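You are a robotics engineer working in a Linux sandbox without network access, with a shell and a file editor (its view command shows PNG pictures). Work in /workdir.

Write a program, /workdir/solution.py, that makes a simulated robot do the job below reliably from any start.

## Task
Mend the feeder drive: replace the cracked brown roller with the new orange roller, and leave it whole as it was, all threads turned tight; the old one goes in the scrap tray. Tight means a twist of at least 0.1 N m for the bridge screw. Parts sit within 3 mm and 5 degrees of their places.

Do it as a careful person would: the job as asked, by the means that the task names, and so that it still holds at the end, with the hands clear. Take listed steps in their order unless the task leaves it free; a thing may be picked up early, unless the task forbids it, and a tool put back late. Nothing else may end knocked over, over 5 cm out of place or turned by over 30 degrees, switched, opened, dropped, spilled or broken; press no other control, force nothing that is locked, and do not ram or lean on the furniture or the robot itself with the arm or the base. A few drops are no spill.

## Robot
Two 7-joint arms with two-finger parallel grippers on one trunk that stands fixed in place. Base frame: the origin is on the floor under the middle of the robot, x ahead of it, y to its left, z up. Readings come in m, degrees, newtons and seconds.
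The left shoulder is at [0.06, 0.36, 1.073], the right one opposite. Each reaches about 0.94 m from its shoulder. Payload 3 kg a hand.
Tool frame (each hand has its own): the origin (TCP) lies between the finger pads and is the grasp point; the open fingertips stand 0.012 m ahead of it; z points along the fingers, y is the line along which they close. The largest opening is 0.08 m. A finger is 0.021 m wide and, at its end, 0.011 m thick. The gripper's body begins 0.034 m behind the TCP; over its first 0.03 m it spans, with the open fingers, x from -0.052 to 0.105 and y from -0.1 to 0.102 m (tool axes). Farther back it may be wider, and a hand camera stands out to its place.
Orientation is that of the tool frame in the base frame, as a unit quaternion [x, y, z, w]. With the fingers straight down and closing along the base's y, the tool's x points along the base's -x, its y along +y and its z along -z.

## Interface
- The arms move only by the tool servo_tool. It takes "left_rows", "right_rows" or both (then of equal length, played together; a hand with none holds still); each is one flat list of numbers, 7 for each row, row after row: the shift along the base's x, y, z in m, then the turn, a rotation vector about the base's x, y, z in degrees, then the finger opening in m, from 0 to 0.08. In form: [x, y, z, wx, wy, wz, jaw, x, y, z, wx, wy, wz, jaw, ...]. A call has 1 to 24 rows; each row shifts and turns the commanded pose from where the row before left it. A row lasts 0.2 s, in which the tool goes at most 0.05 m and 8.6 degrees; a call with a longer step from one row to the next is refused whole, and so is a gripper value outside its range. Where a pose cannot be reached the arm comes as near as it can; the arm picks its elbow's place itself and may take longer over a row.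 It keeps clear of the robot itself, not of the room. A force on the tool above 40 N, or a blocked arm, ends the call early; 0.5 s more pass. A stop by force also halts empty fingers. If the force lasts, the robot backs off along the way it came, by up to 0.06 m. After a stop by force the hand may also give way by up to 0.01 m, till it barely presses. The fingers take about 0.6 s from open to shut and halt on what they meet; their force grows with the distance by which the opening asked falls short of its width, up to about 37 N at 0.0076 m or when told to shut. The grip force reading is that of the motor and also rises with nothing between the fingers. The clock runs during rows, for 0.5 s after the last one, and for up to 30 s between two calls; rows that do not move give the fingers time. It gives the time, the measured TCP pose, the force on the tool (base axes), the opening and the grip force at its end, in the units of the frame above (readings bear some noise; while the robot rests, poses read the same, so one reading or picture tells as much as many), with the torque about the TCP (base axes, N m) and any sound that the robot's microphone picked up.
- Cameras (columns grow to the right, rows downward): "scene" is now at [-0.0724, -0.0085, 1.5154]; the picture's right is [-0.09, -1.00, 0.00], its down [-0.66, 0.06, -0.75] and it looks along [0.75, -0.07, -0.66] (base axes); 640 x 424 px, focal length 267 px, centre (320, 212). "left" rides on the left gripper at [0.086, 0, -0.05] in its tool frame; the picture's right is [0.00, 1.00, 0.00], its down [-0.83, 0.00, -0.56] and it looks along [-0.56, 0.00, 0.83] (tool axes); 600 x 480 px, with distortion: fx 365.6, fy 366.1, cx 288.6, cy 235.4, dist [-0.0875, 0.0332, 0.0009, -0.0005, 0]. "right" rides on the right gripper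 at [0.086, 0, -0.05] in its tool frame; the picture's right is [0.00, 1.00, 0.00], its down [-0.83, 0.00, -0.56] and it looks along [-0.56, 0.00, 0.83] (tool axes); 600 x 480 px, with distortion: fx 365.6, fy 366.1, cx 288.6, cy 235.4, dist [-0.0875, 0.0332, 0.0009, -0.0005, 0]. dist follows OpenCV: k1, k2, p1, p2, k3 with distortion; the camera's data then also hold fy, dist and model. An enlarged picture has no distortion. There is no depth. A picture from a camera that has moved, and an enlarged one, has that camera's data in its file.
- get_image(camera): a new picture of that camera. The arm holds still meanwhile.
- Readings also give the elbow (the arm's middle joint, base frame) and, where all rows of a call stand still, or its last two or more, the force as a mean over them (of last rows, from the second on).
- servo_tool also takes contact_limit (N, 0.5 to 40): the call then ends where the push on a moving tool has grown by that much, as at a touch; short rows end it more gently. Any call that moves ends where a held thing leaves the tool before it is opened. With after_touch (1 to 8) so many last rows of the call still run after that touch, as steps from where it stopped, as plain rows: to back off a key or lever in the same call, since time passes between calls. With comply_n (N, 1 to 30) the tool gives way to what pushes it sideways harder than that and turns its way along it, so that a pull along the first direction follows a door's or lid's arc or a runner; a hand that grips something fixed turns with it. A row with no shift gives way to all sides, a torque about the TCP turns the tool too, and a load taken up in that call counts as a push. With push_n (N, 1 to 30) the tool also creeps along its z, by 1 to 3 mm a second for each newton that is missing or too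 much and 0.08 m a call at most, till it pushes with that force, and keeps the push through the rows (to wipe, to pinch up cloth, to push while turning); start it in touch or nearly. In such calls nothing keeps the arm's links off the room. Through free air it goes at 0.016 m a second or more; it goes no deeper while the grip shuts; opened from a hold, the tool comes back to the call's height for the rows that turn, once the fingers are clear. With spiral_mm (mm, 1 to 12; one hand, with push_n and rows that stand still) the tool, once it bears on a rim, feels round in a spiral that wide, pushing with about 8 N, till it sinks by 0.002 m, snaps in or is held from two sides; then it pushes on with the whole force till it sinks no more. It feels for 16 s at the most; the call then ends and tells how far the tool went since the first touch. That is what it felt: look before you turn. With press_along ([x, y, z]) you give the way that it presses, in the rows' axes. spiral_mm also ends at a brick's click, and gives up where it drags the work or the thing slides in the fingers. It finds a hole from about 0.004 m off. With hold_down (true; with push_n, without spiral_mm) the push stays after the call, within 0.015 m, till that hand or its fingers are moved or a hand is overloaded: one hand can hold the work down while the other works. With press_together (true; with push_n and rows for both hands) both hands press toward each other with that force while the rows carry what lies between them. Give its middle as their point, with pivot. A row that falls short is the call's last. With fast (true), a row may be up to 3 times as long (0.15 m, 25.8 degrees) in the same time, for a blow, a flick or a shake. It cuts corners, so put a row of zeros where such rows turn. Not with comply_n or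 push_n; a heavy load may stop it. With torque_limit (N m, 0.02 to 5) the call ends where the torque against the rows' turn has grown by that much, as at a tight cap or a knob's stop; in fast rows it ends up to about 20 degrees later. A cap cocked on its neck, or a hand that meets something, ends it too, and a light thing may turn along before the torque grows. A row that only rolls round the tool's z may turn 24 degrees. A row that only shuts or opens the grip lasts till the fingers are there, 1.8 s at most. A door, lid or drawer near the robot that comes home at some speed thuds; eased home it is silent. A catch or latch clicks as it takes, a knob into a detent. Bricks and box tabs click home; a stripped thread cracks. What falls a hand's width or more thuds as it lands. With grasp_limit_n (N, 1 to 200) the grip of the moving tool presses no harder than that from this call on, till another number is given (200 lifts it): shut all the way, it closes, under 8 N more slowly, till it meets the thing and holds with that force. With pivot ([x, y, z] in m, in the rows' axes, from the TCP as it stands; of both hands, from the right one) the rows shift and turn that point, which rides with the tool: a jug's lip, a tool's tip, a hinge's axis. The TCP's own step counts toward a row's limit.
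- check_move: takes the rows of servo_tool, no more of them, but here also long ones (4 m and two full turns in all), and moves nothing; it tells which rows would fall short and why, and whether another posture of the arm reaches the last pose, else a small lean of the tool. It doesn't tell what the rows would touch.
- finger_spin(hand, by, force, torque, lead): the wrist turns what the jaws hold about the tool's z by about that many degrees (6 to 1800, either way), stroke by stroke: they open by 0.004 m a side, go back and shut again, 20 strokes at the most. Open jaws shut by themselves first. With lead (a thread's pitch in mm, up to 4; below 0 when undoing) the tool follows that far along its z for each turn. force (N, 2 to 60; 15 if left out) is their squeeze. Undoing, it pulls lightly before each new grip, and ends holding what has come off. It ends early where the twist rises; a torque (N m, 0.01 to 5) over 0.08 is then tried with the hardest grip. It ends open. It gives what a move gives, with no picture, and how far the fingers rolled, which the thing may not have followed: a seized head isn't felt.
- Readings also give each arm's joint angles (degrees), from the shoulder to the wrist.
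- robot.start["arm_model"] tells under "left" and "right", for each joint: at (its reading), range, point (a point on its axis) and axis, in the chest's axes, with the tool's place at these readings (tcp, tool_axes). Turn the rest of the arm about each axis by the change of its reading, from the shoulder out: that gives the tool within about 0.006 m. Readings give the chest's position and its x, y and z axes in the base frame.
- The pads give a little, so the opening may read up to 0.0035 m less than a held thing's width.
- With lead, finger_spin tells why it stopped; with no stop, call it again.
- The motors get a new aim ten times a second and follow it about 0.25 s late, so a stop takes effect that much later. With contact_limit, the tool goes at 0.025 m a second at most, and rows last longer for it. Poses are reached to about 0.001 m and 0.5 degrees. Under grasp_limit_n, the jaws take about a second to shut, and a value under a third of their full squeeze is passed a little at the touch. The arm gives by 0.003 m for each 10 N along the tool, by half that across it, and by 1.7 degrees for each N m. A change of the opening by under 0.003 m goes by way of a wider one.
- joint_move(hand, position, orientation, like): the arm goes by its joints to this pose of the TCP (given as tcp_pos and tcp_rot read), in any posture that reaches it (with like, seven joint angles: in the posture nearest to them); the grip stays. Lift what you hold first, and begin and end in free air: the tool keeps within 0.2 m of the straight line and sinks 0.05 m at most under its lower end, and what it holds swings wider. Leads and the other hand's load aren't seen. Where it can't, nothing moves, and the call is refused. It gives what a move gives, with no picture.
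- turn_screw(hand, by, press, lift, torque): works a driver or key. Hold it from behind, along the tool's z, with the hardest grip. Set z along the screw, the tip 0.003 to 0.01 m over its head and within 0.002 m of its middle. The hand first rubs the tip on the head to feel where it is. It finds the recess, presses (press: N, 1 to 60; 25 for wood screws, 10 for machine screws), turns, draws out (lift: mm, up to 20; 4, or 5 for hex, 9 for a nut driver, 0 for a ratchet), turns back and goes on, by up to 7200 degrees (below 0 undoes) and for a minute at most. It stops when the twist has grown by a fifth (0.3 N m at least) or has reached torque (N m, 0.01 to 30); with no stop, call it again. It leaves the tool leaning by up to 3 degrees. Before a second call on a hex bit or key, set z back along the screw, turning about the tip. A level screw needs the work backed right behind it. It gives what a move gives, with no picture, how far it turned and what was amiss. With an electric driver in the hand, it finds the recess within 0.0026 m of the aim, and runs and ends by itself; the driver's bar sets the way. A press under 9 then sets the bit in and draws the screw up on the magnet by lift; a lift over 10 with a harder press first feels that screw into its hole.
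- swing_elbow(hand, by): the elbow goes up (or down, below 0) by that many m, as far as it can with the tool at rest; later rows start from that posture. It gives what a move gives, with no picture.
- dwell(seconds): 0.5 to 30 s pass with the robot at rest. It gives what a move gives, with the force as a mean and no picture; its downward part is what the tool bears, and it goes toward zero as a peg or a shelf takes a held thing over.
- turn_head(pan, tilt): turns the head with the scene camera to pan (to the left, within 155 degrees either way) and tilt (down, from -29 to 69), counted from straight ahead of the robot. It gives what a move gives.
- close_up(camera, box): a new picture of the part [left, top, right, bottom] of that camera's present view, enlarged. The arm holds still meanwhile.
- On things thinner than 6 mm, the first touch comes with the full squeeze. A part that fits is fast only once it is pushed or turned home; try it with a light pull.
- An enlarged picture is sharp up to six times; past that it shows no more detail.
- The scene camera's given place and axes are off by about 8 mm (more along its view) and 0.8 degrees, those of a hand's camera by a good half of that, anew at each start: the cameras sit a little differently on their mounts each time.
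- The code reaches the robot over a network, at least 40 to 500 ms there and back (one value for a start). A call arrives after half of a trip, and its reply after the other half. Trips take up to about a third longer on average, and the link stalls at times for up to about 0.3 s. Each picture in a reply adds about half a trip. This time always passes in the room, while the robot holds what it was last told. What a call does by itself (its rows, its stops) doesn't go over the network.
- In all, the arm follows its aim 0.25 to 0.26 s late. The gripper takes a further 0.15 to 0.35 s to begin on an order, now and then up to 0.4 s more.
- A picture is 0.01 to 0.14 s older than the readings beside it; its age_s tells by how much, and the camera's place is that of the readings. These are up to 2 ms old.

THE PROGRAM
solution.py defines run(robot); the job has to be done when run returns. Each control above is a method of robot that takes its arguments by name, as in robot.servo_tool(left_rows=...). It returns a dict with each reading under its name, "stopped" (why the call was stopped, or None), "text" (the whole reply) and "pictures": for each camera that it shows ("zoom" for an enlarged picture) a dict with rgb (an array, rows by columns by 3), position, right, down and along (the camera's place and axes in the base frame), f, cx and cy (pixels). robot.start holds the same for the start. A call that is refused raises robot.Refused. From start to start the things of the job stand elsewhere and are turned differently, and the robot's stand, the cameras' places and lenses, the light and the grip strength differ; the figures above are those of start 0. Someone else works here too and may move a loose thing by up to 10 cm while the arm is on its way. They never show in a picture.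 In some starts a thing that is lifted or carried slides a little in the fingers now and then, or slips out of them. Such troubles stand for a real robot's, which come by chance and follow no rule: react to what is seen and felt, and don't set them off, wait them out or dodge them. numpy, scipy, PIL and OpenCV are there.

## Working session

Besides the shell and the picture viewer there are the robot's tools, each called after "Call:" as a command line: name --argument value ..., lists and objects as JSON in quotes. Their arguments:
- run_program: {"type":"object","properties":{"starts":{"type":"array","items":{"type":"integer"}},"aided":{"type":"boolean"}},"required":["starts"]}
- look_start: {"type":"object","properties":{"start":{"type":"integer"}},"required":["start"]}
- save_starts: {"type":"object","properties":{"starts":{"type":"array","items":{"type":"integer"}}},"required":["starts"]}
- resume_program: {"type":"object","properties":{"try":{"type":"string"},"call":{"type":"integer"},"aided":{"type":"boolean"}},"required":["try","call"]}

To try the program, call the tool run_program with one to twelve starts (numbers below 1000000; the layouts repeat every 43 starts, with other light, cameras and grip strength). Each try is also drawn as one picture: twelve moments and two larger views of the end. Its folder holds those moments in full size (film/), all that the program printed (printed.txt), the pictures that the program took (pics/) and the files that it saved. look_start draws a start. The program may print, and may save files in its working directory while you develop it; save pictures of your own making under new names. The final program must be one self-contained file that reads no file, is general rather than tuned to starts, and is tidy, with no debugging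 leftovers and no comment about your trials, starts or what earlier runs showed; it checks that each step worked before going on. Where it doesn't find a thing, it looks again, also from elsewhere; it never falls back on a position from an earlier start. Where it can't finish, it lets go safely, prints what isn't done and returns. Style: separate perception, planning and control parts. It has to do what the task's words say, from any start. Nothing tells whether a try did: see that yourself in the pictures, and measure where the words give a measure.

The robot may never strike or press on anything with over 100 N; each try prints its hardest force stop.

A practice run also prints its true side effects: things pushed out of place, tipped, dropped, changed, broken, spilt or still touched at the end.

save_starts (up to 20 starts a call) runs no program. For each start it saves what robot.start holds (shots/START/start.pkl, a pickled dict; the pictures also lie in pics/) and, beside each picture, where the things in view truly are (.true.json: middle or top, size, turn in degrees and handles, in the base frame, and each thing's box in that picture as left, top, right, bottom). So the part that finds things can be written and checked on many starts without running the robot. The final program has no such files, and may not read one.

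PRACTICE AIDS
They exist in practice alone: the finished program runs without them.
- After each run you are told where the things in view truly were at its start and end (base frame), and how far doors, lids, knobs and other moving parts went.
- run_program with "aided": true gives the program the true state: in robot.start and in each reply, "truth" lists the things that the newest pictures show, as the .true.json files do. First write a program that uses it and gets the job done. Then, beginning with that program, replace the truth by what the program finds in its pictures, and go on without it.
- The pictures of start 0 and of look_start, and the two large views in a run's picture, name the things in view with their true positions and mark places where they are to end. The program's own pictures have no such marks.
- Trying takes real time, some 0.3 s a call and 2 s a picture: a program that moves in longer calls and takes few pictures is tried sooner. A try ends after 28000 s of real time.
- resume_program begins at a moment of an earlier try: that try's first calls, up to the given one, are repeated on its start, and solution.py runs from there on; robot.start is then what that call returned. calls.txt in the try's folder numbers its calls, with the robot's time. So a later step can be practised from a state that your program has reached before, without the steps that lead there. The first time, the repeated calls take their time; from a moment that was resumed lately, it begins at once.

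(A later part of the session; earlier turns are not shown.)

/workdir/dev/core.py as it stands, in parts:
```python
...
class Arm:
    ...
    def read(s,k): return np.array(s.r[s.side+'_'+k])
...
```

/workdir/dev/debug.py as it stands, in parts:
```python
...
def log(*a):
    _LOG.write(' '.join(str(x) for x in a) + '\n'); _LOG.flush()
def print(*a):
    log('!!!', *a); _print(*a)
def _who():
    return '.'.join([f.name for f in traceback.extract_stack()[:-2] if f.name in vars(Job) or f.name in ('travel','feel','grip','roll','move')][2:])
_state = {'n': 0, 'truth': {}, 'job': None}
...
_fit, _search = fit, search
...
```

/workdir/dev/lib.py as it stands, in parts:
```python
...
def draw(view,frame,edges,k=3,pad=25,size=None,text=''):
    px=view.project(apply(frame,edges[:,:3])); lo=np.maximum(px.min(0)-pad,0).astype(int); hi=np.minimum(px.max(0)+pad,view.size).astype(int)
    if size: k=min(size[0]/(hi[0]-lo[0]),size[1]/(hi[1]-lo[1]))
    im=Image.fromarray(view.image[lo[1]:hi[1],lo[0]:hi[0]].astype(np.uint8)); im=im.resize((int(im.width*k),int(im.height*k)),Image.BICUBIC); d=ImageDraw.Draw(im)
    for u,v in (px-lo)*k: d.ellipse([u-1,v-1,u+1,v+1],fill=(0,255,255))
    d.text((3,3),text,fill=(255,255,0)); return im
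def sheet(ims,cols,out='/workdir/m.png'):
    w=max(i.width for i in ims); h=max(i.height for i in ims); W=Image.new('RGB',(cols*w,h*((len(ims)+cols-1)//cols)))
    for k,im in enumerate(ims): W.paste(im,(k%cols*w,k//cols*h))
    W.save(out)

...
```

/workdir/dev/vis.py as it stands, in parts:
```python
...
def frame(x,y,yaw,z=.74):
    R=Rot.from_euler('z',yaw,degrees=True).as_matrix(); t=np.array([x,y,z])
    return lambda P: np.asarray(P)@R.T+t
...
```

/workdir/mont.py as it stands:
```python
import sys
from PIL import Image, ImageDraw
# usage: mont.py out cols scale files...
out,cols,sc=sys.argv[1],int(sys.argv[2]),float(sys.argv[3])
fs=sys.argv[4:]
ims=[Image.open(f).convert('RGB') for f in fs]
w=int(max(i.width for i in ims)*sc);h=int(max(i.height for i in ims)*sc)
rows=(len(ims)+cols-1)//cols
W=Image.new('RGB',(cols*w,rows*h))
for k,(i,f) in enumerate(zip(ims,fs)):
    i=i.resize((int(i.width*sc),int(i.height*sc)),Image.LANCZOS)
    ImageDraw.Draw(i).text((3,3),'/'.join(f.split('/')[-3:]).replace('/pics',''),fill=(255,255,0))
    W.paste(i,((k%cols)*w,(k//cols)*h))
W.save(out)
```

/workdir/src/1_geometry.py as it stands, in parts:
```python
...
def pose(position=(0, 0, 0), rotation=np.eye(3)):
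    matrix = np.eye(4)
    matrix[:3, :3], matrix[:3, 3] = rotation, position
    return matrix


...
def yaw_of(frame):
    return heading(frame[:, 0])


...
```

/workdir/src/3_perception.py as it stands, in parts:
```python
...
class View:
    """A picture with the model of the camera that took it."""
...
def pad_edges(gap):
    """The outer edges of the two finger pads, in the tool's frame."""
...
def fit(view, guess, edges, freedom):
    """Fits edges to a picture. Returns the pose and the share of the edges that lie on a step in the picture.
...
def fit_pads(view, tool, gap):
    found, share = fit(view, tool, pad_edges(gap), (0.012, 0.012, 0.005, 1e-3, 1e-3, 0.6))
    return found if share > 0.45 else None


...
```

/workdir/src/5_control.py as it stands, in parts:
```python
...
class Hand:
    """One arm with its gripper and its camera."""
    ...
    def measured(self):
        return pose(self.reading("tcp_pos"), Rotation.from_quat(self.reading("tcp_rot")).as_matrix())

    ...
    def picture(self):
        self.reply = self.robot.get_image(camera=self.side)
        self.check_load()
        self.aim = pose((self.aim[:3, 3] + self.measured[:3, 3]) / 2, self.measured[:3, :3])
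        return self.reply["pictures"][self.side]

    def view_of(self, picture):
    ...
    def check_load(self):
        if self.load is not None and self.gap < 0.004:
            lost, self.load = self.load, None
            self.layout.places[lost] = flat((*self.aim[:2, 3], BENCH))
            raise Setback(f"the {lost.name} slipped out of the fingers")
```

```bash
cd /workdir; cat src/6_job.py; cat dev/debug.py dev/b.sh dev/lib.py dev/data.py
```

```text
# ======================================================================================================================
# The job
# ======================================================================================================================

class Job:
    """The steps. Each starts from what is known to be done, so that it can be tried again after a setback."""

    def __init__(self, robot):
        self.robot = robot
        self.layout = Layout()
        self.places = self.layout.places
        self.left, self.right = (Hand(robot, side, self.layout) for side in ("left", "right"))
        self.head_error = np.zeros(3)
        self.head_view = None
        self.home = None  # where the drive stood before it was pulled near
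        self.stack = [OLD_ROLLER, SPACER, BRIDGE]  # what is on the drive's pin
        self.threaded = set(SCREWS)
        self.tight = set()
        self.scrapped = False
        self.holster = None  # the hand's pose when it took the screwdriver
        self.hole = None

    def steps(self):
        return [("look over the bench", self.look_over_bench),
                ("bring the drive within reach", self.pull_drive_near),
                ("undo the screws and take off the bridge", self.open_drive),
                ("take off the spacer", lambda: self.take_off(SPACER)),
                ("take off the cracked roller", lambda: self.take_off(OLD_ROLLER)),
                ("put the cracked roller in the scrap tray", self.scrap_old_roller),
                ("put on the new roller", lambda: self.put_on(NEW_ROLLER)),
                ("put on the spacer", lambda: self.put_on(SPACER)),
                ("put on the bridge", lambda: self.put_on(BRIDGE)),
                ("run in the screws", self.run_in_screws),
                ("tighten the screws", self.tighten_screws),
                ("put the screwdriver back", self.return_driver),
                ("put the drive back in its place", lambda: self.slide_drive(self.home))]

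    def run(self):
        undone = []
        for name, step in self.steps():
            if undone or not self.attempt(name, step):
                undone.append(name)
        self.leave()
        print("Not done: " + "; ".join(undone) if undone else "The feeder drive is mended.")

    def attempt(self, name, step):
        for setbacks in range(5):
            try:
                if setbacks:
                    self.recover()
                step()
                return True
            except (Setback, self.robot.Refused) as setback:
                print(f"Trying to {name}: {setback}")
        return False

    def recover(self):
        for hand in (self.left, self.right):
            self.withdraw(hand)
        if self.head_view is not None:
            self.survey(list(self.places))

    def withdraw(self, hand):
        """Takes a hand up and away from the work, and lays down a part that it holds."""
        hand.aim = hand.measured
        if hand.load is None:
            hand.grip(min(0.08, max(hand.jaw, hand.gap + 0.008)))
        if hand.height < 0.3:
            hand.move(raised(hand.aim, 0.09 if hand.load is DRIVER else 0.05), 0.01)
        if isinstance(hand.load, Part):
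            self.lay_down(hand)

    def leave(self):
        for action in (lambda: self.withdraw(self.left), lambda: self.withdraw(self.right), self.return_driver,
                       self.left.park, self.right.park):
            try:
                action()
            except (Setback, self.robot.Refused) as setback:
                print(f"While leaving: {setback}")

    # ---- Finding things

    @property
    def drive(self):
        return self.places[DRIVE]

    def overviews(self):
        """Views of the bench: from the head, then from the hands held high."""
        self.left.park()
        self.right.park()
        if self.head_view is None:
            self.robot.turn_head(pan=-4, tilt=44)
            self.head_view = View(self.robot.get_image(camera="scene")["pictures"]["scene"])
        corners = self.head_view.project(grid((0.55, 1.05), (-0.55, 0.42), BENCH))
        box = np.clip([corners.min(axis=0) - 10, corners.max(axis=0) + 10], 0, self.head_view.size)
        view = View(self.robot.close_up(camera="scene", box=box.ravel().tolist())["pictures"]["zoom"])
        view.frame[:3, 3] -= self.head_error
        yield view
        for hand, y in ((self.right, -0.35), (self.right, -0.05), (self.left, 0.25)):
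            hand.travel(upright((0.55, y, 1.12), 0))
            view = hand.look()
            hand.park()
            yield view

    def survey(self, things):
        missing = list(things)
        for count, view in enumerate(self.overviews()):
            for thing in list(missing):
                found = spot(view, thing)
                if found is not None:
                    self.places[thing] = found
                    missing.remove(thing)
            if count == 0 and self.places:
                self.layout.clutter = clutter(view, self.places)
            if not missing:
                return
        raise Setback("can't see the " + " or the ".join(thing.name for thing in missing))

    def look_over_bench(self):
        self.survey([DRIVE, TRAY, DRIVER, NEW_ROLLER])
        seen = self.drive
        self.calibrate()
        error = (seen - self.drive)[:3, 3] * (1, 1, 0)
        if norm(error) < 0.045:
            self.head_error += error
        self.survey([TRAY, DRIVER, NEW_ROLLER])

    def calibrate(self):
        """Sets the right camera's tilt on the hand by the drive, which stands level, and its place by the pads."""
        hand, ups = self.right, []
        hand.travel(self.drive @ upright((0, -0.05, 0.25), 90), 0.06)
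        self.places[DRIVE] = need(spot(hand.look(), DRIVE, around(self.drive, 0.13)), "the drive isn't where it was")
        for yaw in (75, 105):
            tools = [self.drive @ upright((0, -0.042, z), yaw) for z in (0.145, 0.17, 0.2)]
            hand.travel(need(self.layout.roomiest("right", tools, hand.jaw), "the drive is out of reach"))
            picture = hand.picture()
            view = hand.view_of(picture)
            in_camera = inv(view.frame) @ need(find_drive(view, self.drive, True, 1.2), "the drive isn't where it was")
            ups.append((in_camera[:3, 2], hand.aim[2, :3]))
            up_in_camera, up_in_tool = np.mean(ups, axis=0)
            hand.mount[:3, :3] = align(hand.mount[:3, :3] @ up_in_camera, up_in_tool) @ hand.mount[:3, :3]
            hand.register(picture)
            self.places[DRIVE] = levelled(hand.aim @ hand.mount @ in_camera)

    def sight_drive(self, tool, jaw=None):
        """Takes the right hand to a pose given in the drive's frame, and from there measures where the drive is."""
        for _ in range(3):
            before = self.drive
            self.right.travel(need(leaned("right", before @ tool), "the drive is out of reach"), jaw)
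            view = self.right.look()
            self.places[DRIVE] = levelled(need(find_drive(view, before, BRIDGE in self.stack), "lost sight of the drive"))
            if norm((self.drive - before)[:3, 3]) < 0.01 and abs(yaw_of(inv(before) @ self.drive)) < 4:
                return view
        raise Setback("the drive doesn't stay put")

    # ---- Sliding the drive by the bridge's knob

    def pull_drive_near(self):
        self.home = self.drive if self.home is None else self.home
        self.slide_drive(self.layout.work_place())

    def slide_drive(self, goal):
        hand, knob = self.right, BRIDGE.seat @ grasp_of(BRIDGE)
        for _ in range(3):
            if norm((goal - self.drive)[:2, 3]) < 0.008:
                return
            self.sight_drive(raised(knob, 0.05), BRIDGE.jaw)
            shift = pose((goal - self.drive)[:3, 3] * (1, 1, 0))
            ends = [need(leaned("right", tool), "the drive is out of reach")
                    for tool in (self.drive @ knob, shift @ self.drive @ knob)]
            tool = pose(ends[0][:3, 3], max(ends, key=tilt_of)[:3, :3])
            hand.move(raised(tool, 0.025))
            if hand.feel(tool, 5):
                raise Setback("something is in the way of the knob")
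            hand.pinch("knob", BRIDGE.width)
            hand.feel(shift @ hand.aim, 25)
            self.places[DRIVE] = pose(hand.aim[:3, 3] - tool[:3, 3]) @ self.drive
            hand.grip(BRIDGE.jaw)
            self.sight_drive(raised(knob, 0.05))
        raise Setback("the drive won't slide")

    # ---- Turning the screws with the fingers

    STROKE, AROUND_HEAD = 290, 0.019

    def straddle_screw(self, u, end):
        """Puts the open fingers round a screw's head, just over the bridge, with the wrist at one end of its range."""
        hand = self.right
        self.sight_drive(upright((0, 0, 0.115), 90), self.AROUND_HEAD)
        hand.move(upright(apply(self.drive, (u, 0, 0.085)), hand.yaw))
        hand.roll(hand.roll_range[0] + end * self.STROKE)
        hand.move(raised(hand.aim, -0.01), rest=0)
        touched = hand.feel(raised(hand.aim, -0.017), 3, 0.0015)
        if not touched or hand.aim[2, 3] - self.drive[2, 3] > BRIDGE_TOP + 0.016:
            raise Setback("the fingers don't get round the screw")
        hand.move(raised(hand.aim, 0.0017), rest=0)

    def screw_holds(self):
        """Pulls lightly at the screw in the fingers."""
        hand = self.right
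        hand.play([hand.row()] * 3)
        resting = hand.reading("wrist_force")[2]
        hand.move(raised(hand.aim, 0.002), rest=4)
        pull = resting - hand.reading("wrist_force")[2]
        hand.move(raised(hand.aim, -0.002), rest=0)
        return pull > 2.5

    def leave_screw(self):
        hand = self.right
        hand.move(raised(hand.aim, 0.03), rest=0)
        hand.roll(hand_yaw("right", self.drive @ upright((0, 0, 0), 90)) - hand.yaw)

    def undo_screw(self, u):
        hand, lead = self.right, PITCH * self.STROKE / 360
        self.straddle_screw(u, 0)
        for strokes in range(1, 9):
            hand.pinch("screw", 0.0095)
            hand.roll(self.STROKE, lead)
            if strokes >= 5 and not self.screw_holds():
                self.threaded.discard(u)
            hand.grip(self.AROUND_HEAD)
            if u not in self.threaded:
                return self.leave_screw()
            hand.roll(-self.STROKE, -lead)
        raise Setback("a screw doesn't come out")

    def run_in_screws(self):
        hand, lead = self.right, PITCH * self.STROKE / 360
        for u in SCREWS:
            if u in self.threaded:
                continue
            self.straddle_screw(u, 1)
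            hand.move(raised(hand.aim, lead), rest=0)
            start = hand.aim
            for strokes in range(1, 7):
                hand.pinch("screw", 0.0095)
                seated = not hand.play(hand.rows_to_roll(-self.STROKE, -lead), torque_limit=0.15)
                if (seated or strokes == 6) and self.screw_holds():
                    self.threaded.add(u)
                hand.grip(self.AROUND_HEAD)
                if u in self.threaded:
                    break
                hand.roll(hand_yaw("right", start) - hand.yaw, start[2, 3] - hand.aim[2, 3])
            else:
                raise Setback("a screw doesn't take its thread")
            self.leave_screw()

    # ---- Moving the parts

    def open_drive(self):
        for u in SCREWS:
            if u in self.threaded:
                self.undo_screw(u)
        self.take_off(BRIDGE)

    def take_off(self, part):
        hand, grasp = self.right, part.seat @ grasp_of(part)
        if part in self.stack:
            self.sight_drive(at_height(grasp, 0.115 if part is BRIDGE else 0.09), part.jaw)
            hand.move(raised(self.drive @ grasp, 0.03), rest=0)
            if hand.feel(self.drive @ grasp, 6):
                raise Setback(f"something is in the way of the {part.name}")
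            hand.pinch(part.name, part.width)
            if hand.feel(raised(hand.aim, 0.004), 7):
                self.threaded |= set(SCREWS) if part is BRIDGE else set()
                raise Setback(f"the {part.name} doesn't lift")
            hand.load, hand.held = part, inv(grasp_of(part))
            self.stack.remove(part)
            hand.feel(at_height(hand.aim, BENCH + PIN_TOP + part.grip + 0.014), 10)
            self.lay_down(hand)

    def lay_down(self, hand):
        """Lays the held part on a free spot; the cracked roller where the left hand can take it over."""
        part, grasp = hand.load, grasp_of(hand.load)
        shared = part is OLD_ROLLER
        near = self.drive[:3, 3] - (0, 0 if shared else 0.2, 0)
        shape = hand_shape(part.jaw + 0.01) + footprint(part, inv(grasp))
        spot_tool = need(self.layout.free_spot(shape, part.grip, near, (0, 30, -30, 60, 90), shared), "no room on the bench")
        place = spot_tool @ inv(grasp)
        tool = place @ inv(hand.held)
        hand.travel(raised(tool, 0.025))
        hand.feel(raised(tool, -0.004), 5, 0.003)
        hand.release(part.jaw)
        self.places[part] = place
        hand.move(raised(hand.aim, 0.04), rest=0)

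    def pick_up(self, hand, part):
        jaw = part.jaw + 0.01
        for _ in range(3):
            before = self.places[part]
            tool = need(self.layout.grasp(hand.side, part, part.grip, jaw), f"the {part.name} is out of reach")
            hand.travel(raised(tool, 0.05), jaw)
            place = self.places[part] = need(find_lying(hand.look(), part, before), f"the {part.name} isn't where it was")
            turned = wrap(yaw_of(place) - yaw_of(before), period=180) if part is BRIDGE else 0
            if norm((place - before)[:3, 3]) < 0.012 and abs(turned) < 8:
                break
        else:
            raise Setback(f"the {part.name} doesn't stay put")
        tool = pose(apply(place, (0, 0, part.grip)), turn("z", turned) @ tool[:3, :3])
        hand.move(raised(tool, 0.025), rest=0)
        if hand.feel(tool, 6):
            raise Setback(f"something is in the way of the {part.name}")
        hand.pinch(part.name, part.width)
        hand.load, hand.held = part, inv(hand.aim) @ flat(self.places.pop(part)[:3, 3], hand.yaw - 90)
        hand.move(raised(hand.aim, 0.02), 0.01, rest=0)

    def put_on(self, part):
        hand = self.right
        self.pick_up(hand, part)
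        if tilt_of(hand.held) > 4:
            self.lay_down(hand)
            self.pick_up(hand, part)
        over_pin = PIN_TOP - part.seat[2, 3]
        view = self.sight_drive(raised(part.seat, over_pin + 0.022 if part is BRIDGE else over_pin + 0.012) @ inv(hand.held))
        hand.held = need(fit_held(view, part, hand.aim, hand.held), f"the {part.name} has shifted in the fingers")
        if tilt_of(hand.held) > 8:
            raise Setback(f"the {part.name} has tipped in the fingers")
        seated = self.drive @ part.seat @ inv(hand.held)
        hand.move(raised(seated, over_pin + 0.004), 0.01)
        hand.feel(raised(seated, -0.004), 10, 0.003, comply_n=3)
        if hand.aim[2, 3] - seated[2, 3] > 0.003:
            hand.play([hand.row()] * 2, push_n=10, spiral_mm=4)
        if hand.aim[2, 3] - seated[2, 3] > 0.003:
            raise Setback(f"the {part.name} doesn't go on its pin")
        hand.release(part.jaw)
        self.stack.append(part)
        hand.move(raised(hand.aim, 0.04), 0.01, rest=0)

    def scrap_old_roller(self):
        hand = self.left
        self.right.park()
        self.pick_up(hand, OLD_ROLLER)
        for height in (0.12, 0.05):
            tool = need(self.layout.grasp("left", TRAY, height, OLD_ROLLER.jaw), "the tray is out of reach")
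            hand.travel(tool)
            if height > 0.1:
                self.places[TRAY] = need(spot(hand.look(), TRAY, around(self.places[TRAY], 0.13)), "the tray isn't where it was")
        hand.feel(at_height(tool, BENCH + OLD_ROLLER.grip), 4)
        hand.release(OLD_ROLLER.jaw)
        hand.travel(raised(tool, 0.05))
        found = spot(hand.look(), OLD_ROLLER, around(self.places[TRAY], 0.04), BENCH + 0.003)
        hand.park()
        if found is None:
            self.places[OLD_ROLLER] = self.places[TRAY]
            raise Setback("the cracked roller isn't in the tray")

    # ---- The screwdriver

    def take_driver(self):
        hand = self.right
        for _ in range(2):
            tool = need(self.layout.grasp("right", DRIVER, DRIVER_GRIP, 0.06), "the screwdriver is out of reach")
            hand.travel(raised(tool, 0.06), 0.06)
            view = hand.look()
            guess = need(spot(view, DRIVER, around(self.places[DRIVER], 0.04)), "the screwdriver isn't where it was")
            before, self.places[DRIVER] = self.places[DRIVER], need(fit_cap(view, guess), "can't make out the screwdriver")
            if norm((self.places[DRIVER] - before)[:3, 3]) < 0.01:
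                break
        tool[:3, 3] = apply(self.places[DRIVER], (0, 0, DRIVER_GRIP))
        hand.move(raised(tool, 0.045), rest=0)
        if hand.feel(tool, 6):
            raise Setback("something is in the way of the screwdriver")
        hand.pinch(DRIVER.name, 0.0295)
        self.holster = hand.aim
        self.places[HOLDER] = self.places.pop(DRIVER)
        hand.load, hand.held = DRIVER, pose((0, 0, DRIVER_GRIP - 0.003))
        hand.feel(raised(hand.aim, 0.09), 15, comply_n=3)

    def measure_tip(self):
        """Finds the tip in the tool's frame: its direction from the camera, its depth by a touch on the bare bench."""
        hand = self.right
        length = hand.held[2, 3]
        bare = [(x, 0, length, 0.012) for x in (0, -0.02, -0.04)] + hand_shape(0.03)
        tool = need(self.layout.free_spot(bare, length, hand.aim[:3, 3], (0,)), "no room on the bench")
        hand.travel(raised(tool, 0.015))
        guess = apply(hand.aim, hand.held[:3, 3])
        view = hand.look_closely(guess)
        ray = hand.aim[:3, :3].T @ view.ray(need(tip_pixel(view, guess), "can't see the screwdriver's tip"))
        if not hand.feel(raised(tool, -0.008), 3, 0.002):
            raise Setback("the screwdriver's tip doesn't reach the bench")
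        camera = hand.mount[:3, 3]
        hand.held = pose(camera + ray * (hand.height - camera[2]) / ray[2])
        if self.hole is None:
            self.hole = apply(self.holster, hand.held[:3, 3] * (DRIVER_GRIP - HOLDER_TOP) / hand.height)
        hand.move(raised(hand.aim, 0.02), rest=0)

    def tighten_screws(self):
        if self.right.load is not DRIVER:
            self.take_driver()
        self.measure_tip()
        for u in SCREWS:
            if u not in self.tight:
                self.tighten(u)
                self.tight.add(u)

    def tighten(self, u):
        hand, tip = self.right, self.right.held[:3, 3]
        for _ in range(4):
            self.sight_drive(axis_upright(tip, (u, 0, 0.075), 90 + 20))
            over = apply(self.drive, (u, 0, HEAD_TOP + 0.008))
            hand.move(axis_upright(tip, over, 130))
            hand.move(raised(hand.aim, -0.005), rest=2)
            hand.play([hand.row()] * 6, push_n=10)
            free = hand.play(hand.rows_to_roll(-184, step=8), push_n=10, torque_limit=0.25)
            torque, depth = hand.reading("moment")[2], apply(inv(self.drive) @ hand.aim, tip)[2]
            hand.move(raised(hand.aim, 0.02), 0.01, rest=0)
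            if not free and torque > 0.15 and depth < BRIDGE_TOP + 0.002:
                return
        raise Setback("a screw doesn't get tight")

    def return_driver(self):
        hand = self.right
        if hand.load is not DRIVER:
            return
        tip, yaw = hand.held[:3, 3], hand_yaw("right", self.holster)
        hand.travel(axis_upright(tip, self.hole + (0, 0, 0.02), yaw))
        bottom = axis_upright(tip, (*self.hole[:2], BENCH - 0.002), yaw)
        hand.feel(bottom, 8, comply_n=2)
        if hand.aim[2, 3] - bottom[2, 3] > 0.04:
            hand.play([hand.row()] * 2, push_n=8, spiral_mm=8)
        if hand.aim[2, 3] - bottom[2, 3] > 0.015:
            raise Setback("the screwdriver doesn't go into its holder")
        hand.release(0.06)
        self.places[DRIVER] = self.places.pop(HOLDER)
        hand.move(raised(hand.aim, 0.06), rest=0)


def run(robot):
    Job(robot).run()


# ---- development only
import pickle, sys, traceback
np.set_printoptions(precision=4, suppress=True, linewidth=170)
_LOG = open('log.txt', 'w')
_print = print
def log(*a):
    _LOG.write(' '.join(str(x) for x in a) + '\n'); _LOG.flush()
def print(*a):
    log('!!!', *a); _print(*a)
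def _who():
    return '.'.join([f.name for f in traceback.extract_stack()[:-2] if f.name in vars(Job) or f.name in ('travel','feel','grip','roll','move')][2:])
_state = {'n': 0, 'truth': {}, 'job': None}
def _truth(r):
    for t in r.get('truth') or []:
        if 'centre' in t: _state['truth'].setdefault(t['name'], []); 
    return '; '.join('%s %s %s/%s' % (t['name'].split()[-1][:6] + t['name'][0], np.round(np.array(t['centre']) * 1e3).astype(int).tolist(), t.get('yaw'), t.get('tilt')) for t in r.get('truth') or [] if 'centre' in t and not any(k in t['name'] for k in ('leaflet', 'sprocket', 'radio')))
class _Spy:
    def __init__(s, robot): s._r = robot; s.start = robot.start; s.Refused = robot.Refused
    def __getattr__(s, name):
        def call(**k):
            r = getattr(s._r, name)(**k); _state['n'] += 1
            side = 'left' if 'left_rows' in k or k.get('camera') == 'left' else 'right'
            extra = [l for l in r['text'].split('\n') if not l.startswith(('left_', 'right_', 'chest', 'head', 't:', 'left joints', 'right joints', 'truth', 'stops so far', 'picture'))]
            if name == 'servo_tool':
                M = pose(r[side + '_tcp_pos'], Rotation.from_quat(r[side + '_tcp_rot']).as_matrix())
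                log(_state['n'], side[0], _who(), 't%.0f' % r['t'], np.round(M[:3, 3] * 1e3, 1), 'y%.0f/%.1f' % (hand_yaw(side, M), tilt_of(M)), 'F', r[side + '_wrist_force'], 'Mz', r[side + '_moment'][2], 'g', r[side + '_finger_gap'], ' | '.join(extra).replace("; the commanded pose now lies on the row's line, as far along as the tool got", '').replace('the force on the tool changed by as much as was asked', 'touch'))
                if 'push_n' in k or 'torque_limit' in k: log('      T:', _truth(r))
            else:
                log(_state['n'], name, k.get('camera'), _who(), 't%.0f' % r['t']); log('      T:', _truth(r))
                j = _state['job']
                if j and k.get('camera') in ('left', 'right'):
                    h = getattr(j, side); _state.setdefault('meta', {})[_state['n']] = dict(aim=h.aim.copy(), mount=h.mount.copy(), gap=r[side + '_finger_gap'], tcp=r[side + '_tcp_pos'], rot=r[side + '_tcp_rot'], who=_who(), held=h.held, load=h.load and h.load.name, places={t.name: f for t, f in j.places.items()}, stack=[p.name for p in j.stack], truth=r.get('truth'))
                    pickle.dump(_state['meta'], open('meta.pkl', 'wb'))
            return r
        return call
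_fit, _search = fit, search
def fit(view, guess, edges, freedom):
    T, q = _fit(view, guess, edges, freedom); log('      fit', sys._getframe(1).f_code.co_name, np.round(T[:3, 3] * 1e3, 1), 'y%.1f/%.1f q%.2f' % (yaw_of(T), tilt_of(T), q), 'd', np.round((inv(guess) @ T)[:3, 3] * 1e3, 1)); return T, q
def search(view, clues, *a, **k):
    T, q = _search(view, clues, *a, **k); log('      search', clues[0][0], np.round(T[:3, 3] * 1e3), 'y%.0f q%.2f' % (yaw_of(T), q)); return T, q
_THINGS = {t.name: t for t in globals().values() if isinstance(t, Thing)}
class _P(pickle.Pickler):
    def persistent_id(s, o): return o.name if isinstance(o, Thing) else '#robot' if isinstance(o, _Spy) else None
class _U(pickle.Unpickler):
    def persistent_load(s, k): return _state['robot'] if k == '#robot' else _THINGS[k]
    def find_class(s, m, n): return globals()[n] if n in ('Job', 'Hand', 'Layout', 'View') else super().find_class(m, n)
_attempt = Job.attempt
def attempt(self, name, step):
    log('=====', _state['n'], name); return _attempt(self, name, step)
Job.attempt = attempt
def run(robot):
    _state['robot'] = robot = _Spy(robot); _state['job'] = job = Job(robot); job.run()
#!/bin/bash
cd /workdir; cat src/[1-6]_*.py > solution.py; [ "$1" = final ] || cat dev/debug.py $1 >> solution.py; python3 -m py_compile solution.py && wc -l solution.py
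import sys,glob; sys.path.insert(0,'/workdir/dev')
import data, pickle
from PIL import Image,ImageDraw
for f in sorted(glob.glob('/workdir/src/[1-6]_*.py')): exec(compile(open(f).read(),f,'exec'))
np.set_printoptions(precision=4,suppress=True,linewidth=170)
def draw(view,frame,edges,k=3,pad=25,size=None,text=''):
    px=view.project(apply(frame,edges[:,:3])); lo=np.maximum(px.min(0)-pad,0).astype(int); hi=np.minimum(px.max(0)+pad,view.size).astype(int)
    if size: k=min(size[0]/(hi[0]-lo[0]),size[1]/(hi[1]-lo[1]))
    im=Image.fromarray(view.image[lo[1]:hi[1],lo[0]:hi[0]].astype(np.uint8)); im=im.resize((int(im.width*k),int(im.height*k)),Image.BICUBIC); d=ImageDraw.Draw(im)
    for u,v in (px-lo)*k: d.ellipse([u-1,v-1,u+1,v+1],fill=(0,255,255))
    d.text((3,3),text,fill=(255,255,0)); return im
def sheet(ims,cols,out='/workdir/m.png'):
    w=max(i.width for i in ims); h=max(i.height for i in ims); W=Image.new('RGB',(cols*w,h*((len(ims)+cols-1)//cols)))
    for k,im in enumerate(ims): W.paste(im,(k%cols*w,k//cols*h))
    W.save(out)

MOUNT=pose([.086,0,-.05],Rotation.from_matrix(np.array([[0,1,0],[-.8272,0,-.5619],[-.5619,0,.8272]]).T).as_matrix())
def handview(p,gap=.08):
    v=View(p)
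    if '_right' in p['file'] or '_left' in p['file']: v.mask_fingers(v.frame@inv(MOUNT),gap)
    return v
import json,glob,re,pickle,numpy as np,cv2
from PIL import Image
def pic(f):
    p=json.load(open(f[:-4]+'.json')); p['rgb']=np.array(Image.open(f).convert('RGB')); p['file']=f; return p
def truth(n):
    out={}; cur=None
    for l in open('/workdir/truth20.txt'):
        m=re.match(r'(\d+) \[',l)
        if m: cur=int(m.group(1))
        elif cur==n:
            m=re.match(r'\s+([a-z ]+) (\[.*?\]) (\[.*?\]) (\S+)',l)
            if m: out[m.group(1)]=(np.array(eval(m.group(2))),float(m.group(4)))
    return out
def pics(run): return [pic(f) for f in sorted(glob.glob('/workdir/runs/%s/pics/*.png'%run)) if '/000_' not in f]
```

```bash
cd /workdir; ls runs | tail -5; ls runs/031_start5 runs/031_start5/pics; cat runs/031_start5/log.txt; cat runs/031_start5/printed.txt; cat runs/031_start5/calls.txt; grep -n "def pads" -A32 dev/core.py; cat dev/last.sh
```

```text
029_start7
029_start8
029_start9
030_start8
031_start5
runs/031_start5:
calls.txt
film
film.png
log.txt
pics
printed.txt
solution.py

runs/031_start5/pics:
000_left.json
000_left.png
000_right.json
000_right.png
000_scene.json
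000_scene.png
005_scene.json
005_scene.png
      fit fit_pads [ 6.9 -6.2  0.8] y0.1/0.0 q0.41 d [ 6.9 -6.2  0.8]
      fit fit_pads [-7.6 -9.8 -1.3] y0.1/0.0 q0.50 d [-7.6 -9.8 -1.3]
===== 0 look over the bench
1 l attempt.attempt.look_over_bench.survey.overviews.travel t4 [ 448.6  449.8 1079.5] y0/0.1 F [-0.4, 0.2, 0.5] Mz 0.03 g 0.0799 
2 r attempt.attempt.look_over_bench.survey.overviews.travel t8 [ 450.6 -448.5 1079.9] y0/0.0 F [-0.2, -0.9, -0.4] Mz 0.0 g 0.0798 
3 turn_head None attempt.attempt.look_over_bench.survey.overviews t9
      T: basef [647, 29, 767] -78.0/0; rollern [718, -181, 749] -25.0/0; spacerb [651, 7, 781] -78.0/0; bridges [647, 29, 797] -78.0/0; screwb [632, 97, 789] -78.0/0; screwb [661, -40, 789] -78.0/0; rollerc [651, 7, 768] -78.0/0; screwdc [782, -306, 846] -107.0/87
Traceback (most recent call last):
  File "solution.py", line 1310, in run
    _state['robot'] = robot = _Spy(robot); _state['job'] = job = Job(robot); job.run()
                                                                             ~~~~~~~^^
  File "solution.py", line 868, in run
    if undone or not self.attempt(name, step):
                     ~~~~~~~~~~~~^^^^^^^^^^^^
  File "solution.py", line 1307, in attempt
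    log('=====', _state['n'], name); return _attempt(self, name, step)
                                            ~~~~~~~~^^^^^^^^^^^^^^^^^^
  File "solution.py", line 878, in attempt
    step()
    ~~~~^^
  File "solution.py", line 947, in look_over_bench
    self.survey([DRIVE, TRAY, DRIVER, NEW_ROLLER])
    ~~~~~~~~~~~^^^^^^^^^^^^^^^^^^^^^^^^^^^^^^^^^^^
  File "solution.py", line 934, in survey
    for count, view in enumerate(self.overviews()):
                       ~~~~~~~~~^^^^^^^^^^^^^^^^^^
  File "solution.py", line 920, in overviews
    self.head_view = View(self.robot.get_image(camera="scene")["pictures"]["scene"])
                          ~~~~~~~~~~~~~~~~~~~~^^^^^^^^^^^^^^^^
  File "solution.py", line 1287, in call
    log(_state['n'], name, k.get('camera'), _who(), 't%.0f' % r['t']); log('      T:', _truth(r))
                                                              ~^^^^^
KeyError: 't'
1 4.5 s servo_tool
2 8.2 s servo_tool
3 9.3 s turn_head
4 9.4 s get_image
155:def pads(gap):
156-    a,b,z1,z2,s1,s3=.0086,-.0081,.01084,-.0048,.0094,.008; out=[]
157-    for sg in(1,-1):
158-        y=lambda s:sg*(gap/2+s)
159-        L=[((a,y(.002),z1),(a,y(s1-.001),z1),5),((a,y(s1),z1),(a+.0001,y(s1),z2),10),((a+.0001,y(s3),z2),(b,y(s3),z2),8),((b,y(s3-.001),z2),(b,y(.003),z2),5)]
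160-        for p,q,n in L: out.append(seg(p,q,n,-GREY,.12) if sg<0 else seg(q,p,n,-GREY,.12))
161-    return np.vstack(out)
162-def coarse_shift(v,E,T,reach=32):
163-    P=apply(T,E[:,:3]); uv=v.proj(P); t=v.proj(P+E[:,3:6]@T[:3,:3].T*1e-4)-uv; t/=np.linalg.norm(t,axis=1,keepdims=True); n=np.stack([-t[:,1],t[:,0]],1)
164-    g=np.mgrid[-reach:reach+1:1.5,-reach:reach+1:1.5].reshape(2,-1).T
165-    s=((v.sample(uv[None]+g[:,None]-n*1.5)-v.sample(uv[None]+g[:,None]+n*1.5))*E[:,6:]).sum(2)
166-    d=g[np.clip(s,-20,20).sum(1).argmax()]
167-    c=P.mean(0); z=apply(inv(v.T),c)[2]; u=v.proj(c)
168-    return pose((v.ray(u+d)-v.ray(u))*z)@T
169-def finger_cal(A,v):
170-    E=pads(float(A.read('finger_gap'))); T=v.T@inv(A.mount)
171-    T,q=fit(v,E,coarse_shift(v,E,T),[.005,.005,.005,1e-5,1e-5,.01]); A.mount=inv(T)@v.T; return q
172-def hand_cal(A,B):
173-    ups=[]
174-    for k in range(2):
175-        A.go(A.view_pose(apply(B,[0,-.01,.02]),yaw_of(B)+90+(k-.5)*30,0,.21)); v=A.look(); E=drive_edges(v,B)
176-        T,q=fit(v,E,coarse_shift(v,E,B),FREE); ups.append(((inv(v.T)@T)[:3,2],A.measured()[2,:3]))
177-        Rm=Rot.align_vectors([np.mean([u[1] for u in ups],0)],[A.mount[:3,:3]@np.mean([u[0] for u in ups],0)])[0].as_matrix()
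178-        A.mount[:3,:3]=Rm@A.mount[:3,:3]; C=inv(v.T)@T
179-        q2=finger_cal(A,v); T=A.measured()@A.mount@C; B=pose(T[:3,3],turn('z',yaw_of(T)))
180-        log('cal',round(q,2),round(q2,2),np.round(A.mount[:3,3]*1e3,2),np.round(B[:3,3]*1e3,1),round(yaw_of(B),2))
181-    return B
182-def level(T): return pose(T[:3,3],turn('z',yaw_of(T)))
183-def drive(A,B,bridge=True):
184-    A.aim[:3,:3]=A.measured()[:3,:3]
185-    v=A.look(); E=drive_edges(v,B,bridge); T,q=fit(v,E,B,LEVEL,(6,4,2,2)); log('   drive',np.round(T[:3,3]*1e3,2),round(yaw_of(T),2),round(q,2)); return level(T)
186-def tip_ray(A,guess):
187-    v=A.look(apply(A.aim,guess),200); g=v.img.mean(2); P=apply(A.aim,guess); k=v.f[0]/apply(inv(v.T),P)[2]*.001
#!/bin/bash
cd /workdir; d=$(ls -d runs/* | tail -1); f=$(find $d -name log.txt); cut -c1-${W:-420} $f; tail -5 $d/printed.txt
python3 mont.py m.png ${C:-3} ${S:-1} $(ls $d/pics/*.png | grep -v 000_ | grep -v _scene| tail -${N:-6})
```

```bash
cd /workdir; cat > dev/t14.py <<'EOF'
exec(open('/workdir/dev/lib.py').read())
ims=[]
for n in range(0,20):
    s=pickle.load(open(f'/workdir/shots/{n}/start.pkl','rb'))
    out=[]
    for side in ('left','right'):
        p=s['pictures'][side]
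        tool=pose(s[side+'_tcp_pos'],Rotation.from_quat(s[side+'_tcp_rot']).as_matrix())
        mount=inv(tool)@View(p).frame
        v=View(p,mount); gap=s[side+'_finger_gap']
        T,q=fit(v,np.eye(4),pad_edges(gap),(0.012, 0.012, 0.005, 1e-3, 1e-3, 0.6))
        out.append('%s q%.2f yaw%.2f'%(np.round(T[:3,3]*1e3,1),q,yaw_of(T)))
        if n in(5,1,2) : ims.append(draw(v,T,pad_edges(gap),k=1.5,pad=40,text=f'{n}{side} {q:.2f}'))
    print(n,*out, np.round(mount[:3,3]*1e3,1))
sheet(ims,2)
EOF
python3 dev/t14.py
```

```text
0 [ 5.5 -0.7  0.7] q0.98 yaw0.27 [-0.5  1.2  0.9] q1.00 yaw0.44 [ 86.4   0.2 -50.9]
1 [-1.4 -0.8  0.7] q0.59 yaw0.44 [ 7.5 -2.7 -0.1] q0.52 yaw-0.45 [ 87.   -0.3 -52. ]
2 [ 8.3 -7.4  0.3] q0.41 yaw-0.55 [-0.8 -2.7 -0.6] q1.00 yaw-0.06 [ 85.8   0.1 -52.8]
3 [ 0.2  2.9 -1.8] q1.00 yaw0.15 [-11.2  -4.3   0.6] q0.52 yaw0.24 [ 87.2   2.3 -53.5]
4 [-0.3 -0.9 -1.1] q1.00 yaw-0.09 [-8.  -0.4  0.9] q0.45 yaw-0.35 [ 84.5   0.7 -51.6]
5 [ 6.9 -6.2  0.8] q0.41 yaw0.14 [-7.6 -9.8 -1.3] q0.50 yaw0.14 [ 86.8   0.3 -52.7]
6 [ 6.8 -1.6 -0.1] q0.62 yaw-0.04 [-0.3  1.9 -2.1] q1.00 yaw0.66 [ 84.8   1.7 -52. ]
7 [-4.7  1.9  0.3] q0.45 yaw-0.78 [-1.6  3.5 -0.2] q0.50 yaw0.14 [ 87.3   0.4 -51.8]
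8 [-0.9 -0.1  5.3] q0.95 yaw0.02 [-2.   2.1 -0.5] q0.61 yaw0.49 [ 84.6   0.  -50.9]
9 [ 0.9 -2.7 -1.6] q1.00 yaw0.29 [-11.5   5.4   0.6] q0.52 yaw-0.27 [ 85.7   0.9 -53. ]
10 [ 11.8 -10.1  -1.3] q0.41 yaw0.68 [-5.2  2.8 -1.1] q0.45 yaw0.24 [ 86.2  -2.4 -51.6]
11 [ 1.9 -0.7  0.9] q0.57 yaw-0.80 [-7.8 -5.2  0.1] q0.48 yaw-0.54 [ 84.7   1.9 -54.1]
12 [-12.5  -8.4  -0.6] q0.52 yaw0.55 [-6.9  2.6  1.7] q1.00 yaw-0.59 [ 87.1  -0.2 -52.7]
13 [2.4 7.2 1.1] q0.45 yaw0.65 [-12.7  -4.2  -0.5] q0.46 yaw0.91 [ 85.1   1.  -52.9]
14 [-3.2 -0.8  0. ] q1.00 yaw0.62 [ -4.9 -10.5  -0.6] q0.41 yaw0.79 [ 86.3  -0.7 -52.3]
15 [-9.8  7.9 -1.3] q0.48 yaw-1.14 [-5.5 -9.  -0.2] q0.57 yaw-0.03 [ 85.6   0.7 -52.3]
16 [ 1.  -5.1 -1.1] q0.50 yaw-0.30 [-8.9 -7.3 -0.4] q0.43 yaw0.36 [ 87.2  -0.5 -52. ]
17 [-5.7  2.1  4.9] q1.00 yaw-0.55 [-5.  -1.3 -1.9] q1.00 yaw-0.26 [ 85.4  -1.7 -51.1]
18 [ 8.3 -0.1 -3. ] q0.93 yaw1.46 [-10.4   3.7  -0.2] q0.52 yaw0.29 [ 86.6  -0.8 -54.8]
19 [-3.2  6.  -0.2] q0.55 yaw-0.35 [-2.4  4.3  4.6] q0.98 yaw0.49 [ 86.   -0.1 -53.3]
```

View /workdir/m.png

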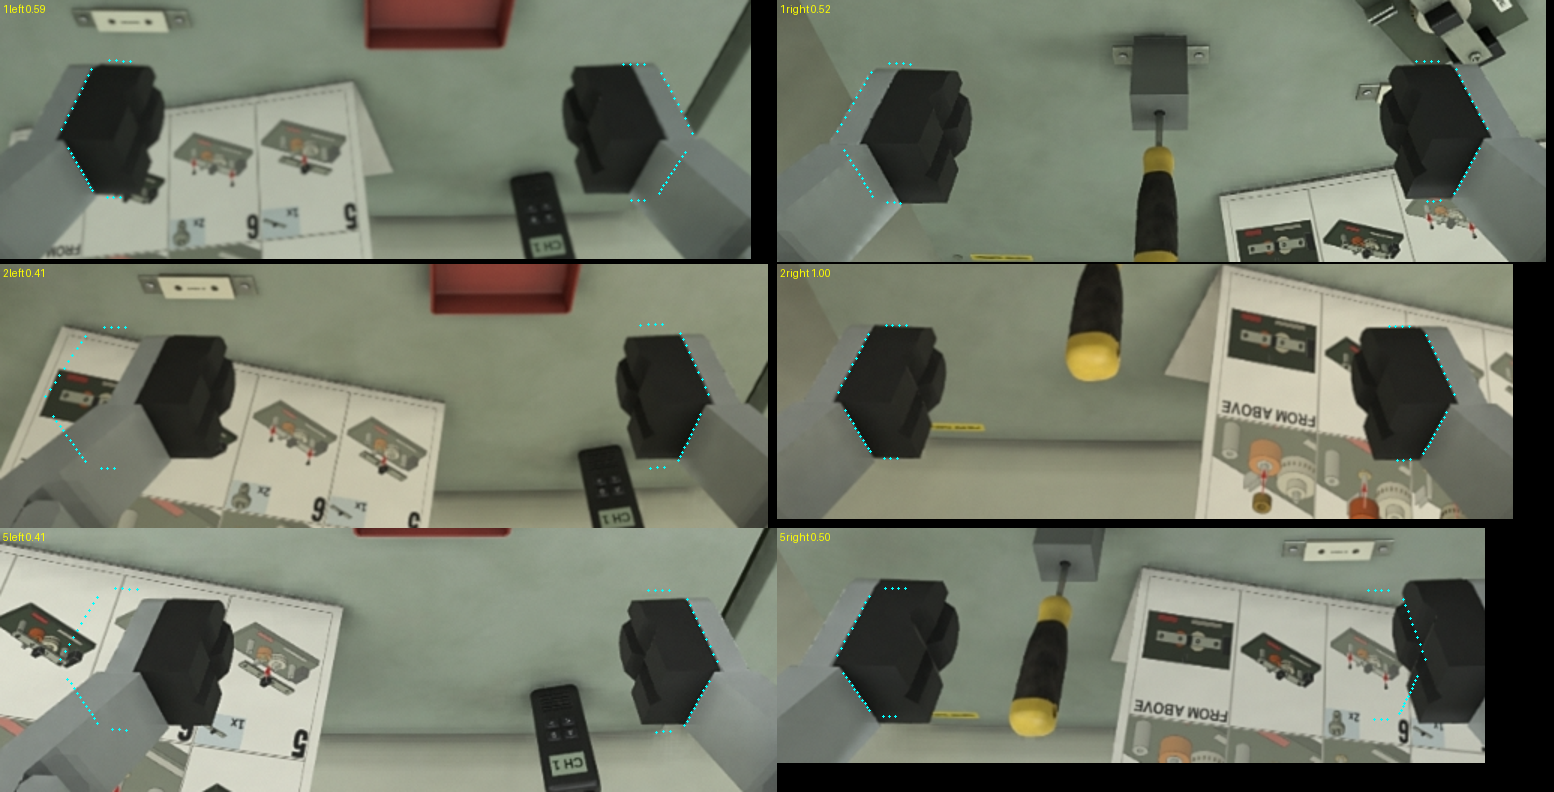

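```bash
cd /workdir; python3 - <<'EOF'
import re
p='src/3_perception.py'; s=open(p).read()
s=s.replace('''    found, share = fit(view, tool, pad_edges(gap), (0.012, 0.012, 0.005, 1e-3, 1e-3, 0.6))
    return found if share > 0.45 else None
''','''    """The tool's pose as the camera sees it, or None."""
    guesses = [pose(view.frame[:3, 2] * depth) @ tool for depth in (0, 0.004, -0.004, 0.008, -0.008, 0.012, -0.012)]
    fits = [fit(view, guess, pad_edges(gap), (0.012, 0.012, 0.005, 1e-3, 1e-3, 0.6)) for guess in guesses]
    found, share = max(fits, key=lambda result: result[1])
    return found if share > 0.7 else None
''')
open(p,'w').write(s)
EOF
cat > dev/t14.py <<'EOF'
exec(open('/workdir/dev/lib.py').read())
import time
ims=[]
for n in range(0,20):
    s=pickle.load(open(f'/workdir/shots/{n}/start.pkl','rb'))
    out=[]
    for side in ('left','right'):
        p=s['pictures'][side]
        tool=pose(s[side+'_tcp_pos'],Rotation.from_quat(s[side+'_tcp_rot']).as_matrix())
        mount=inv(tool)@View(p).frame
        v=View(p,mount); gap=s[side+'_finger_gap']; t0=time.time()
        T=fit_pads(v,np.eye(4),gap)
        out.append('None' if T is None else '%s yaw%.2f -> %s'%(np.round(T[:3,3]*1e3,1),yaw_of(T),np.round((inv(T)@mount)[:3,3]*1e3,1)))
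    print(n,*out, round(time.time()-t0,2))
EOF
python3 dev/t14.py
```

```text
0 [ 5.5 -0.7  0.7] yaw0.27 -> [ 82.1  -0.2 -49.5] [-0.5  1.2  0.9] yaw0.44 -> [ 86.9  -1.7 -51.8] 0.47
1 [-5.  -3.4  3.3] yaw-0.41 -> [ 88.6   2.6 -53.4] [ 4.2 -0.7  1.9] yaw-0.91 -> [ 82.8   1.7 -53.9] 0.54
2 [-3.5 -0.3  8.6] yaw0.15 -> [ 90.3   1.4 -58.6] [-0.8 -2.7 -0.6] yaw-0.06 -> [ 86.6   2.9 -52.2] 0.69
3 [ 0.2  2.9 -1.8] yaw0.15 -> [ 86.9  -2.7 -47.3] [ 5.9  6.1 -8.8] yaw-0.33 -> [ 81.3  -3.3 -44.7] 0.69
4 [-0.3 -0.9 -1.1] yaw-0.09 -> [ 84.    1.4 -49.5] [-1.1  3.9 -3.3] yaw0.11 -> [ 85.6  -3.4 -48.3] 0.58
5 [-3.1 -0.2  7. ] yaw0.03 -> [ 91.4  -0.5 -55.5] [ 3.2 -2.3 -7.3] yaw-0.03 -> [ 83.6   2.6 -45.4] 0.6
6 [3.2 1.  2.4] yaw0.71 -> [ 84.9  -0.9 -52.5] [-0.3  1.9 -2.1] yaw0.66 -> [ 85.1  -1.2 -49.9] 0.52
7 [ 2.2  6.  -3.7] yaw-0.49 -> [ 83.8  -5.4 -46.9] [-5.5  1.   2.3] yaw-0.51 -> [ 92.8   0.2 -54.1] 0.64
8 [-0.9 -0.1  5.3] yaw0.02 -> [ 88.    1.3 -54.8] [-5.8 -0.5  2. ] yaw-0.15 -> [ 90.4   0.8 -52.9] 0.55
9 [ 0.9 -2.7 -1.6] yaw0.29 -> [ 87.1   1.2 -48.1] [-4.6  9.3 -3.9] yaw0.90 -> [ 90.2  -9.8 -49.1] 0.88
10 [-0.6 -2.7  7.4] yaw0.91 -> [ 87.9   0.9 -59. ] [ 1.7 -1.8 -5.1] yaw0.17 -> [ 84.5  -0.9 -46.6] 0.55
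11 [-1.9  1.9  3.4] yaw-0.11 -> [ 88.6  -0.2 -51.7] [-1.3 -0.3 -4.3] yaw0.54 -> [ 86.    1.4 -49.8] 0.54
12 [-1.  -0.9 -6.4] yaw0.62 -> [ 87.4   0.6 -43.1] [-6.9  2.6  1.7] yaw-0.59 -> [ 94.   -1.8 -54.4] 0.5
13 [-3.1  4.   4.9] yaw-0.22 -> [ 89.6  -4.  -55. ] [ 1.9  4.4 -8.2] yaw-0.02 -> [ 83.2  -3.3 -44.7] 0.7
14 [-3.2 -0.8  0. ] yaw0.62 -> [ 88.9  -0.5 -49.7] [ 8.8 -1.2 -8.1] yaw-0.46 -> [ 77.5   1.1 -44.2] 0.46
15 [ 5.4 -2.  -9.1] yaw-0.35 -> [ 81.6   1.2 -42.1] [ 1.8 -3.9 -4.4] yaw-0.26 -> [ 83.8   4.9 -47.9] 0.59
16 [-2.8 -2.6  1.4] yaw0.39 -> [ 90.    0.6 -52.3] [ 6.4  2.4 -8.8] yaw0.14 -> [ 80.8  -3.1 -43.2] 0.68
17 [-5.7  2.1  4.9] yaw-0.55 -> [ 91.9  -2.5 -55.5] [-5.  -1.3 -1.9] yaw-0.26 -> [ 90.4   0.1 -49.2] 0.5
18 [ 8.3 -0.1 -3. ] yaw1.46 -> [ 77.5  -1.9 -47.1] [ 1.1 -3.2 -6.7] yaw0.48 -> [ 85.6   1.7 -48.1] 0.51
19 [ 7.5 -1.3 -6.2] yaw-0.42 -> [ 78.5   2.6 -42.4] [-2.4  4.3  4.6] yaw0.49 -> [ 88.4  -5.1 -57.9] 0.4
```

```bash
cd /workdir; python3 - <<'EOF'
p='src/5_control.py'; s=open(p).read()
s=s.replace('''        self.reply = self.robot.get_image(camera=self.side)
        self.check_load()
        self.aim = pose((self.aim[:3, 3] + self.measured[:3, 3]) / 2, self.measured[:3, :3])
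        return self.reply["pictures"][self.side]
''','''        self.aim = pose((self.aim[:3, 3] + self.measured[:3, 3]) / 2, self.measured[:3, :3])
        return self.robot.get_image(camera=self.side)["pictures"][self.side]
''')
open(p,'w').write(s)
p='dev/debug.py'; s=open(p).read()
s=s.replace('''if f.name in vars(Job) or f.name in ('travel','feel','grip','roll','move')][2:])''','''if (f.name in vars(Job) and f.name not in ('run','attempt')) or f.name in ('travel','feel','grip','roll','move')][-3:])''')
s=s.replace('''log(_state['n'], name, k.get('camera'), _who(), 't%.0f' % r['t']); log(''','''log(_state['n'], name, k.get('camera'), _who()); log(''')
s=s.replace('''gap=r[side + '_finger_gap'], tcp=r[side + '_tcp_pos'], rot=r[side + '_tcp_rot'],''','''gap=h.gap, measured=h.measured,''')
s=s.replace('''T, q = _fit(view, guess, edges, freedom); log(''','''T, q = _fit(view, guess, edges, freedom)
    if sys._getframe(1).f_code.co_name not in ('fit_pads', '<listcomp>'): log(''').replace('''1e3, 1)); return T, q
def search''','''1e3, 1))
    return T, q
_register = Hand.register
def register(self, picture):
    _register(self, picture); log('      mount', self.side, np.round(self.mount[:3, 3] * 1e3, 1), np.round(Rotation.from_matrix(self.mount[:3, :3]).as_euler('xyz', degrees=True), 2))
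Hand.register = register
def search''')
open(p,'w').write(s)
EOF
dev/b.sh
```

```text
1317 solution.py
```

Call:
run_program --starts '[5]' --aided true

```text
start 5: the program ran to its end; ended at 382 s after 182 calls; force stops 0; side effects: none; picture: runs/032_start5/film.png
truly, at the start (base frame, m): feeder drive base middle [0.647, 0.029, 0.767], turned -78.0 degrees; tape sprocket middle [0.642, 0.051, 0.772], turned -78.0 degrees; new orange roller middle [0.718, -0.181, 0.749], turned -25.0 degrees; brass spacer middle [0.651, 0.007, 0.781], turned -78.0 degrees; steel bridge middle [0.647, 0.029, 0.797], turned -78.0 degrees; bridge screw middle [0.632, 0.097, 0.789], turned -78.0 degrees; bridge screw middle [0.661, -0.04, 0.789], turned -78.0 degrees; cracked brown roller middle [0.651, 0.007, 0.768], turned -78.0 degrees; scrap top [0.8, 0.25, 0.744], turned -90.0 degrees; scrap tray middle [0.8, 0.25, 0.755], turned -90.0 degrees; cross screwdriver middle [0.782, -0.306, 0.846], turned -107.0 degrees
truly, at the end (base frame, m): feeder drive base middle [0.647, 0.029, 0.767], turned -79.0 degrees; tape sprocket middle [0.642, 0.051, 0.772], turned -79.0 degrees; new orange roller middle [0.651, 0.007, 0.768], turned 81.0 degrees; brass spacer middle [0.651, 0.006, 0.781], turned -58.0 degrees; steel bridge middle [0.63, -0.199, 0.75], turned -60.0 degrees; bridge screw middle [0.595, -0.139, 0.746], turned -49.0 degrees; bridge screw middle [0.665, -0.26, 0.746], turned -51.0 degrees; cracked brown roller middle [0.803, 0.249, 0.753], turned -34.0 degrees; scrap top [0.801, 0.25, 0.744], turned -90.0 degrees; cross screwdriver middle [0.782, -0.306, 0.846], turned -107.0 degrees
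Trying to put on the bridge: the bridge isn't where it was
Trying to put on the bridge: the bridge is out of reach
Trying to put on the bridge: the bridge is out of reach
Trying to put on the bridge: the bridge is out of reach
Trying to put on the bridge: the bridge is out of reach
Not done: put on the bridge; run in the screws; tighten the screws; put the screwdriver back; put the drive back in its place
```

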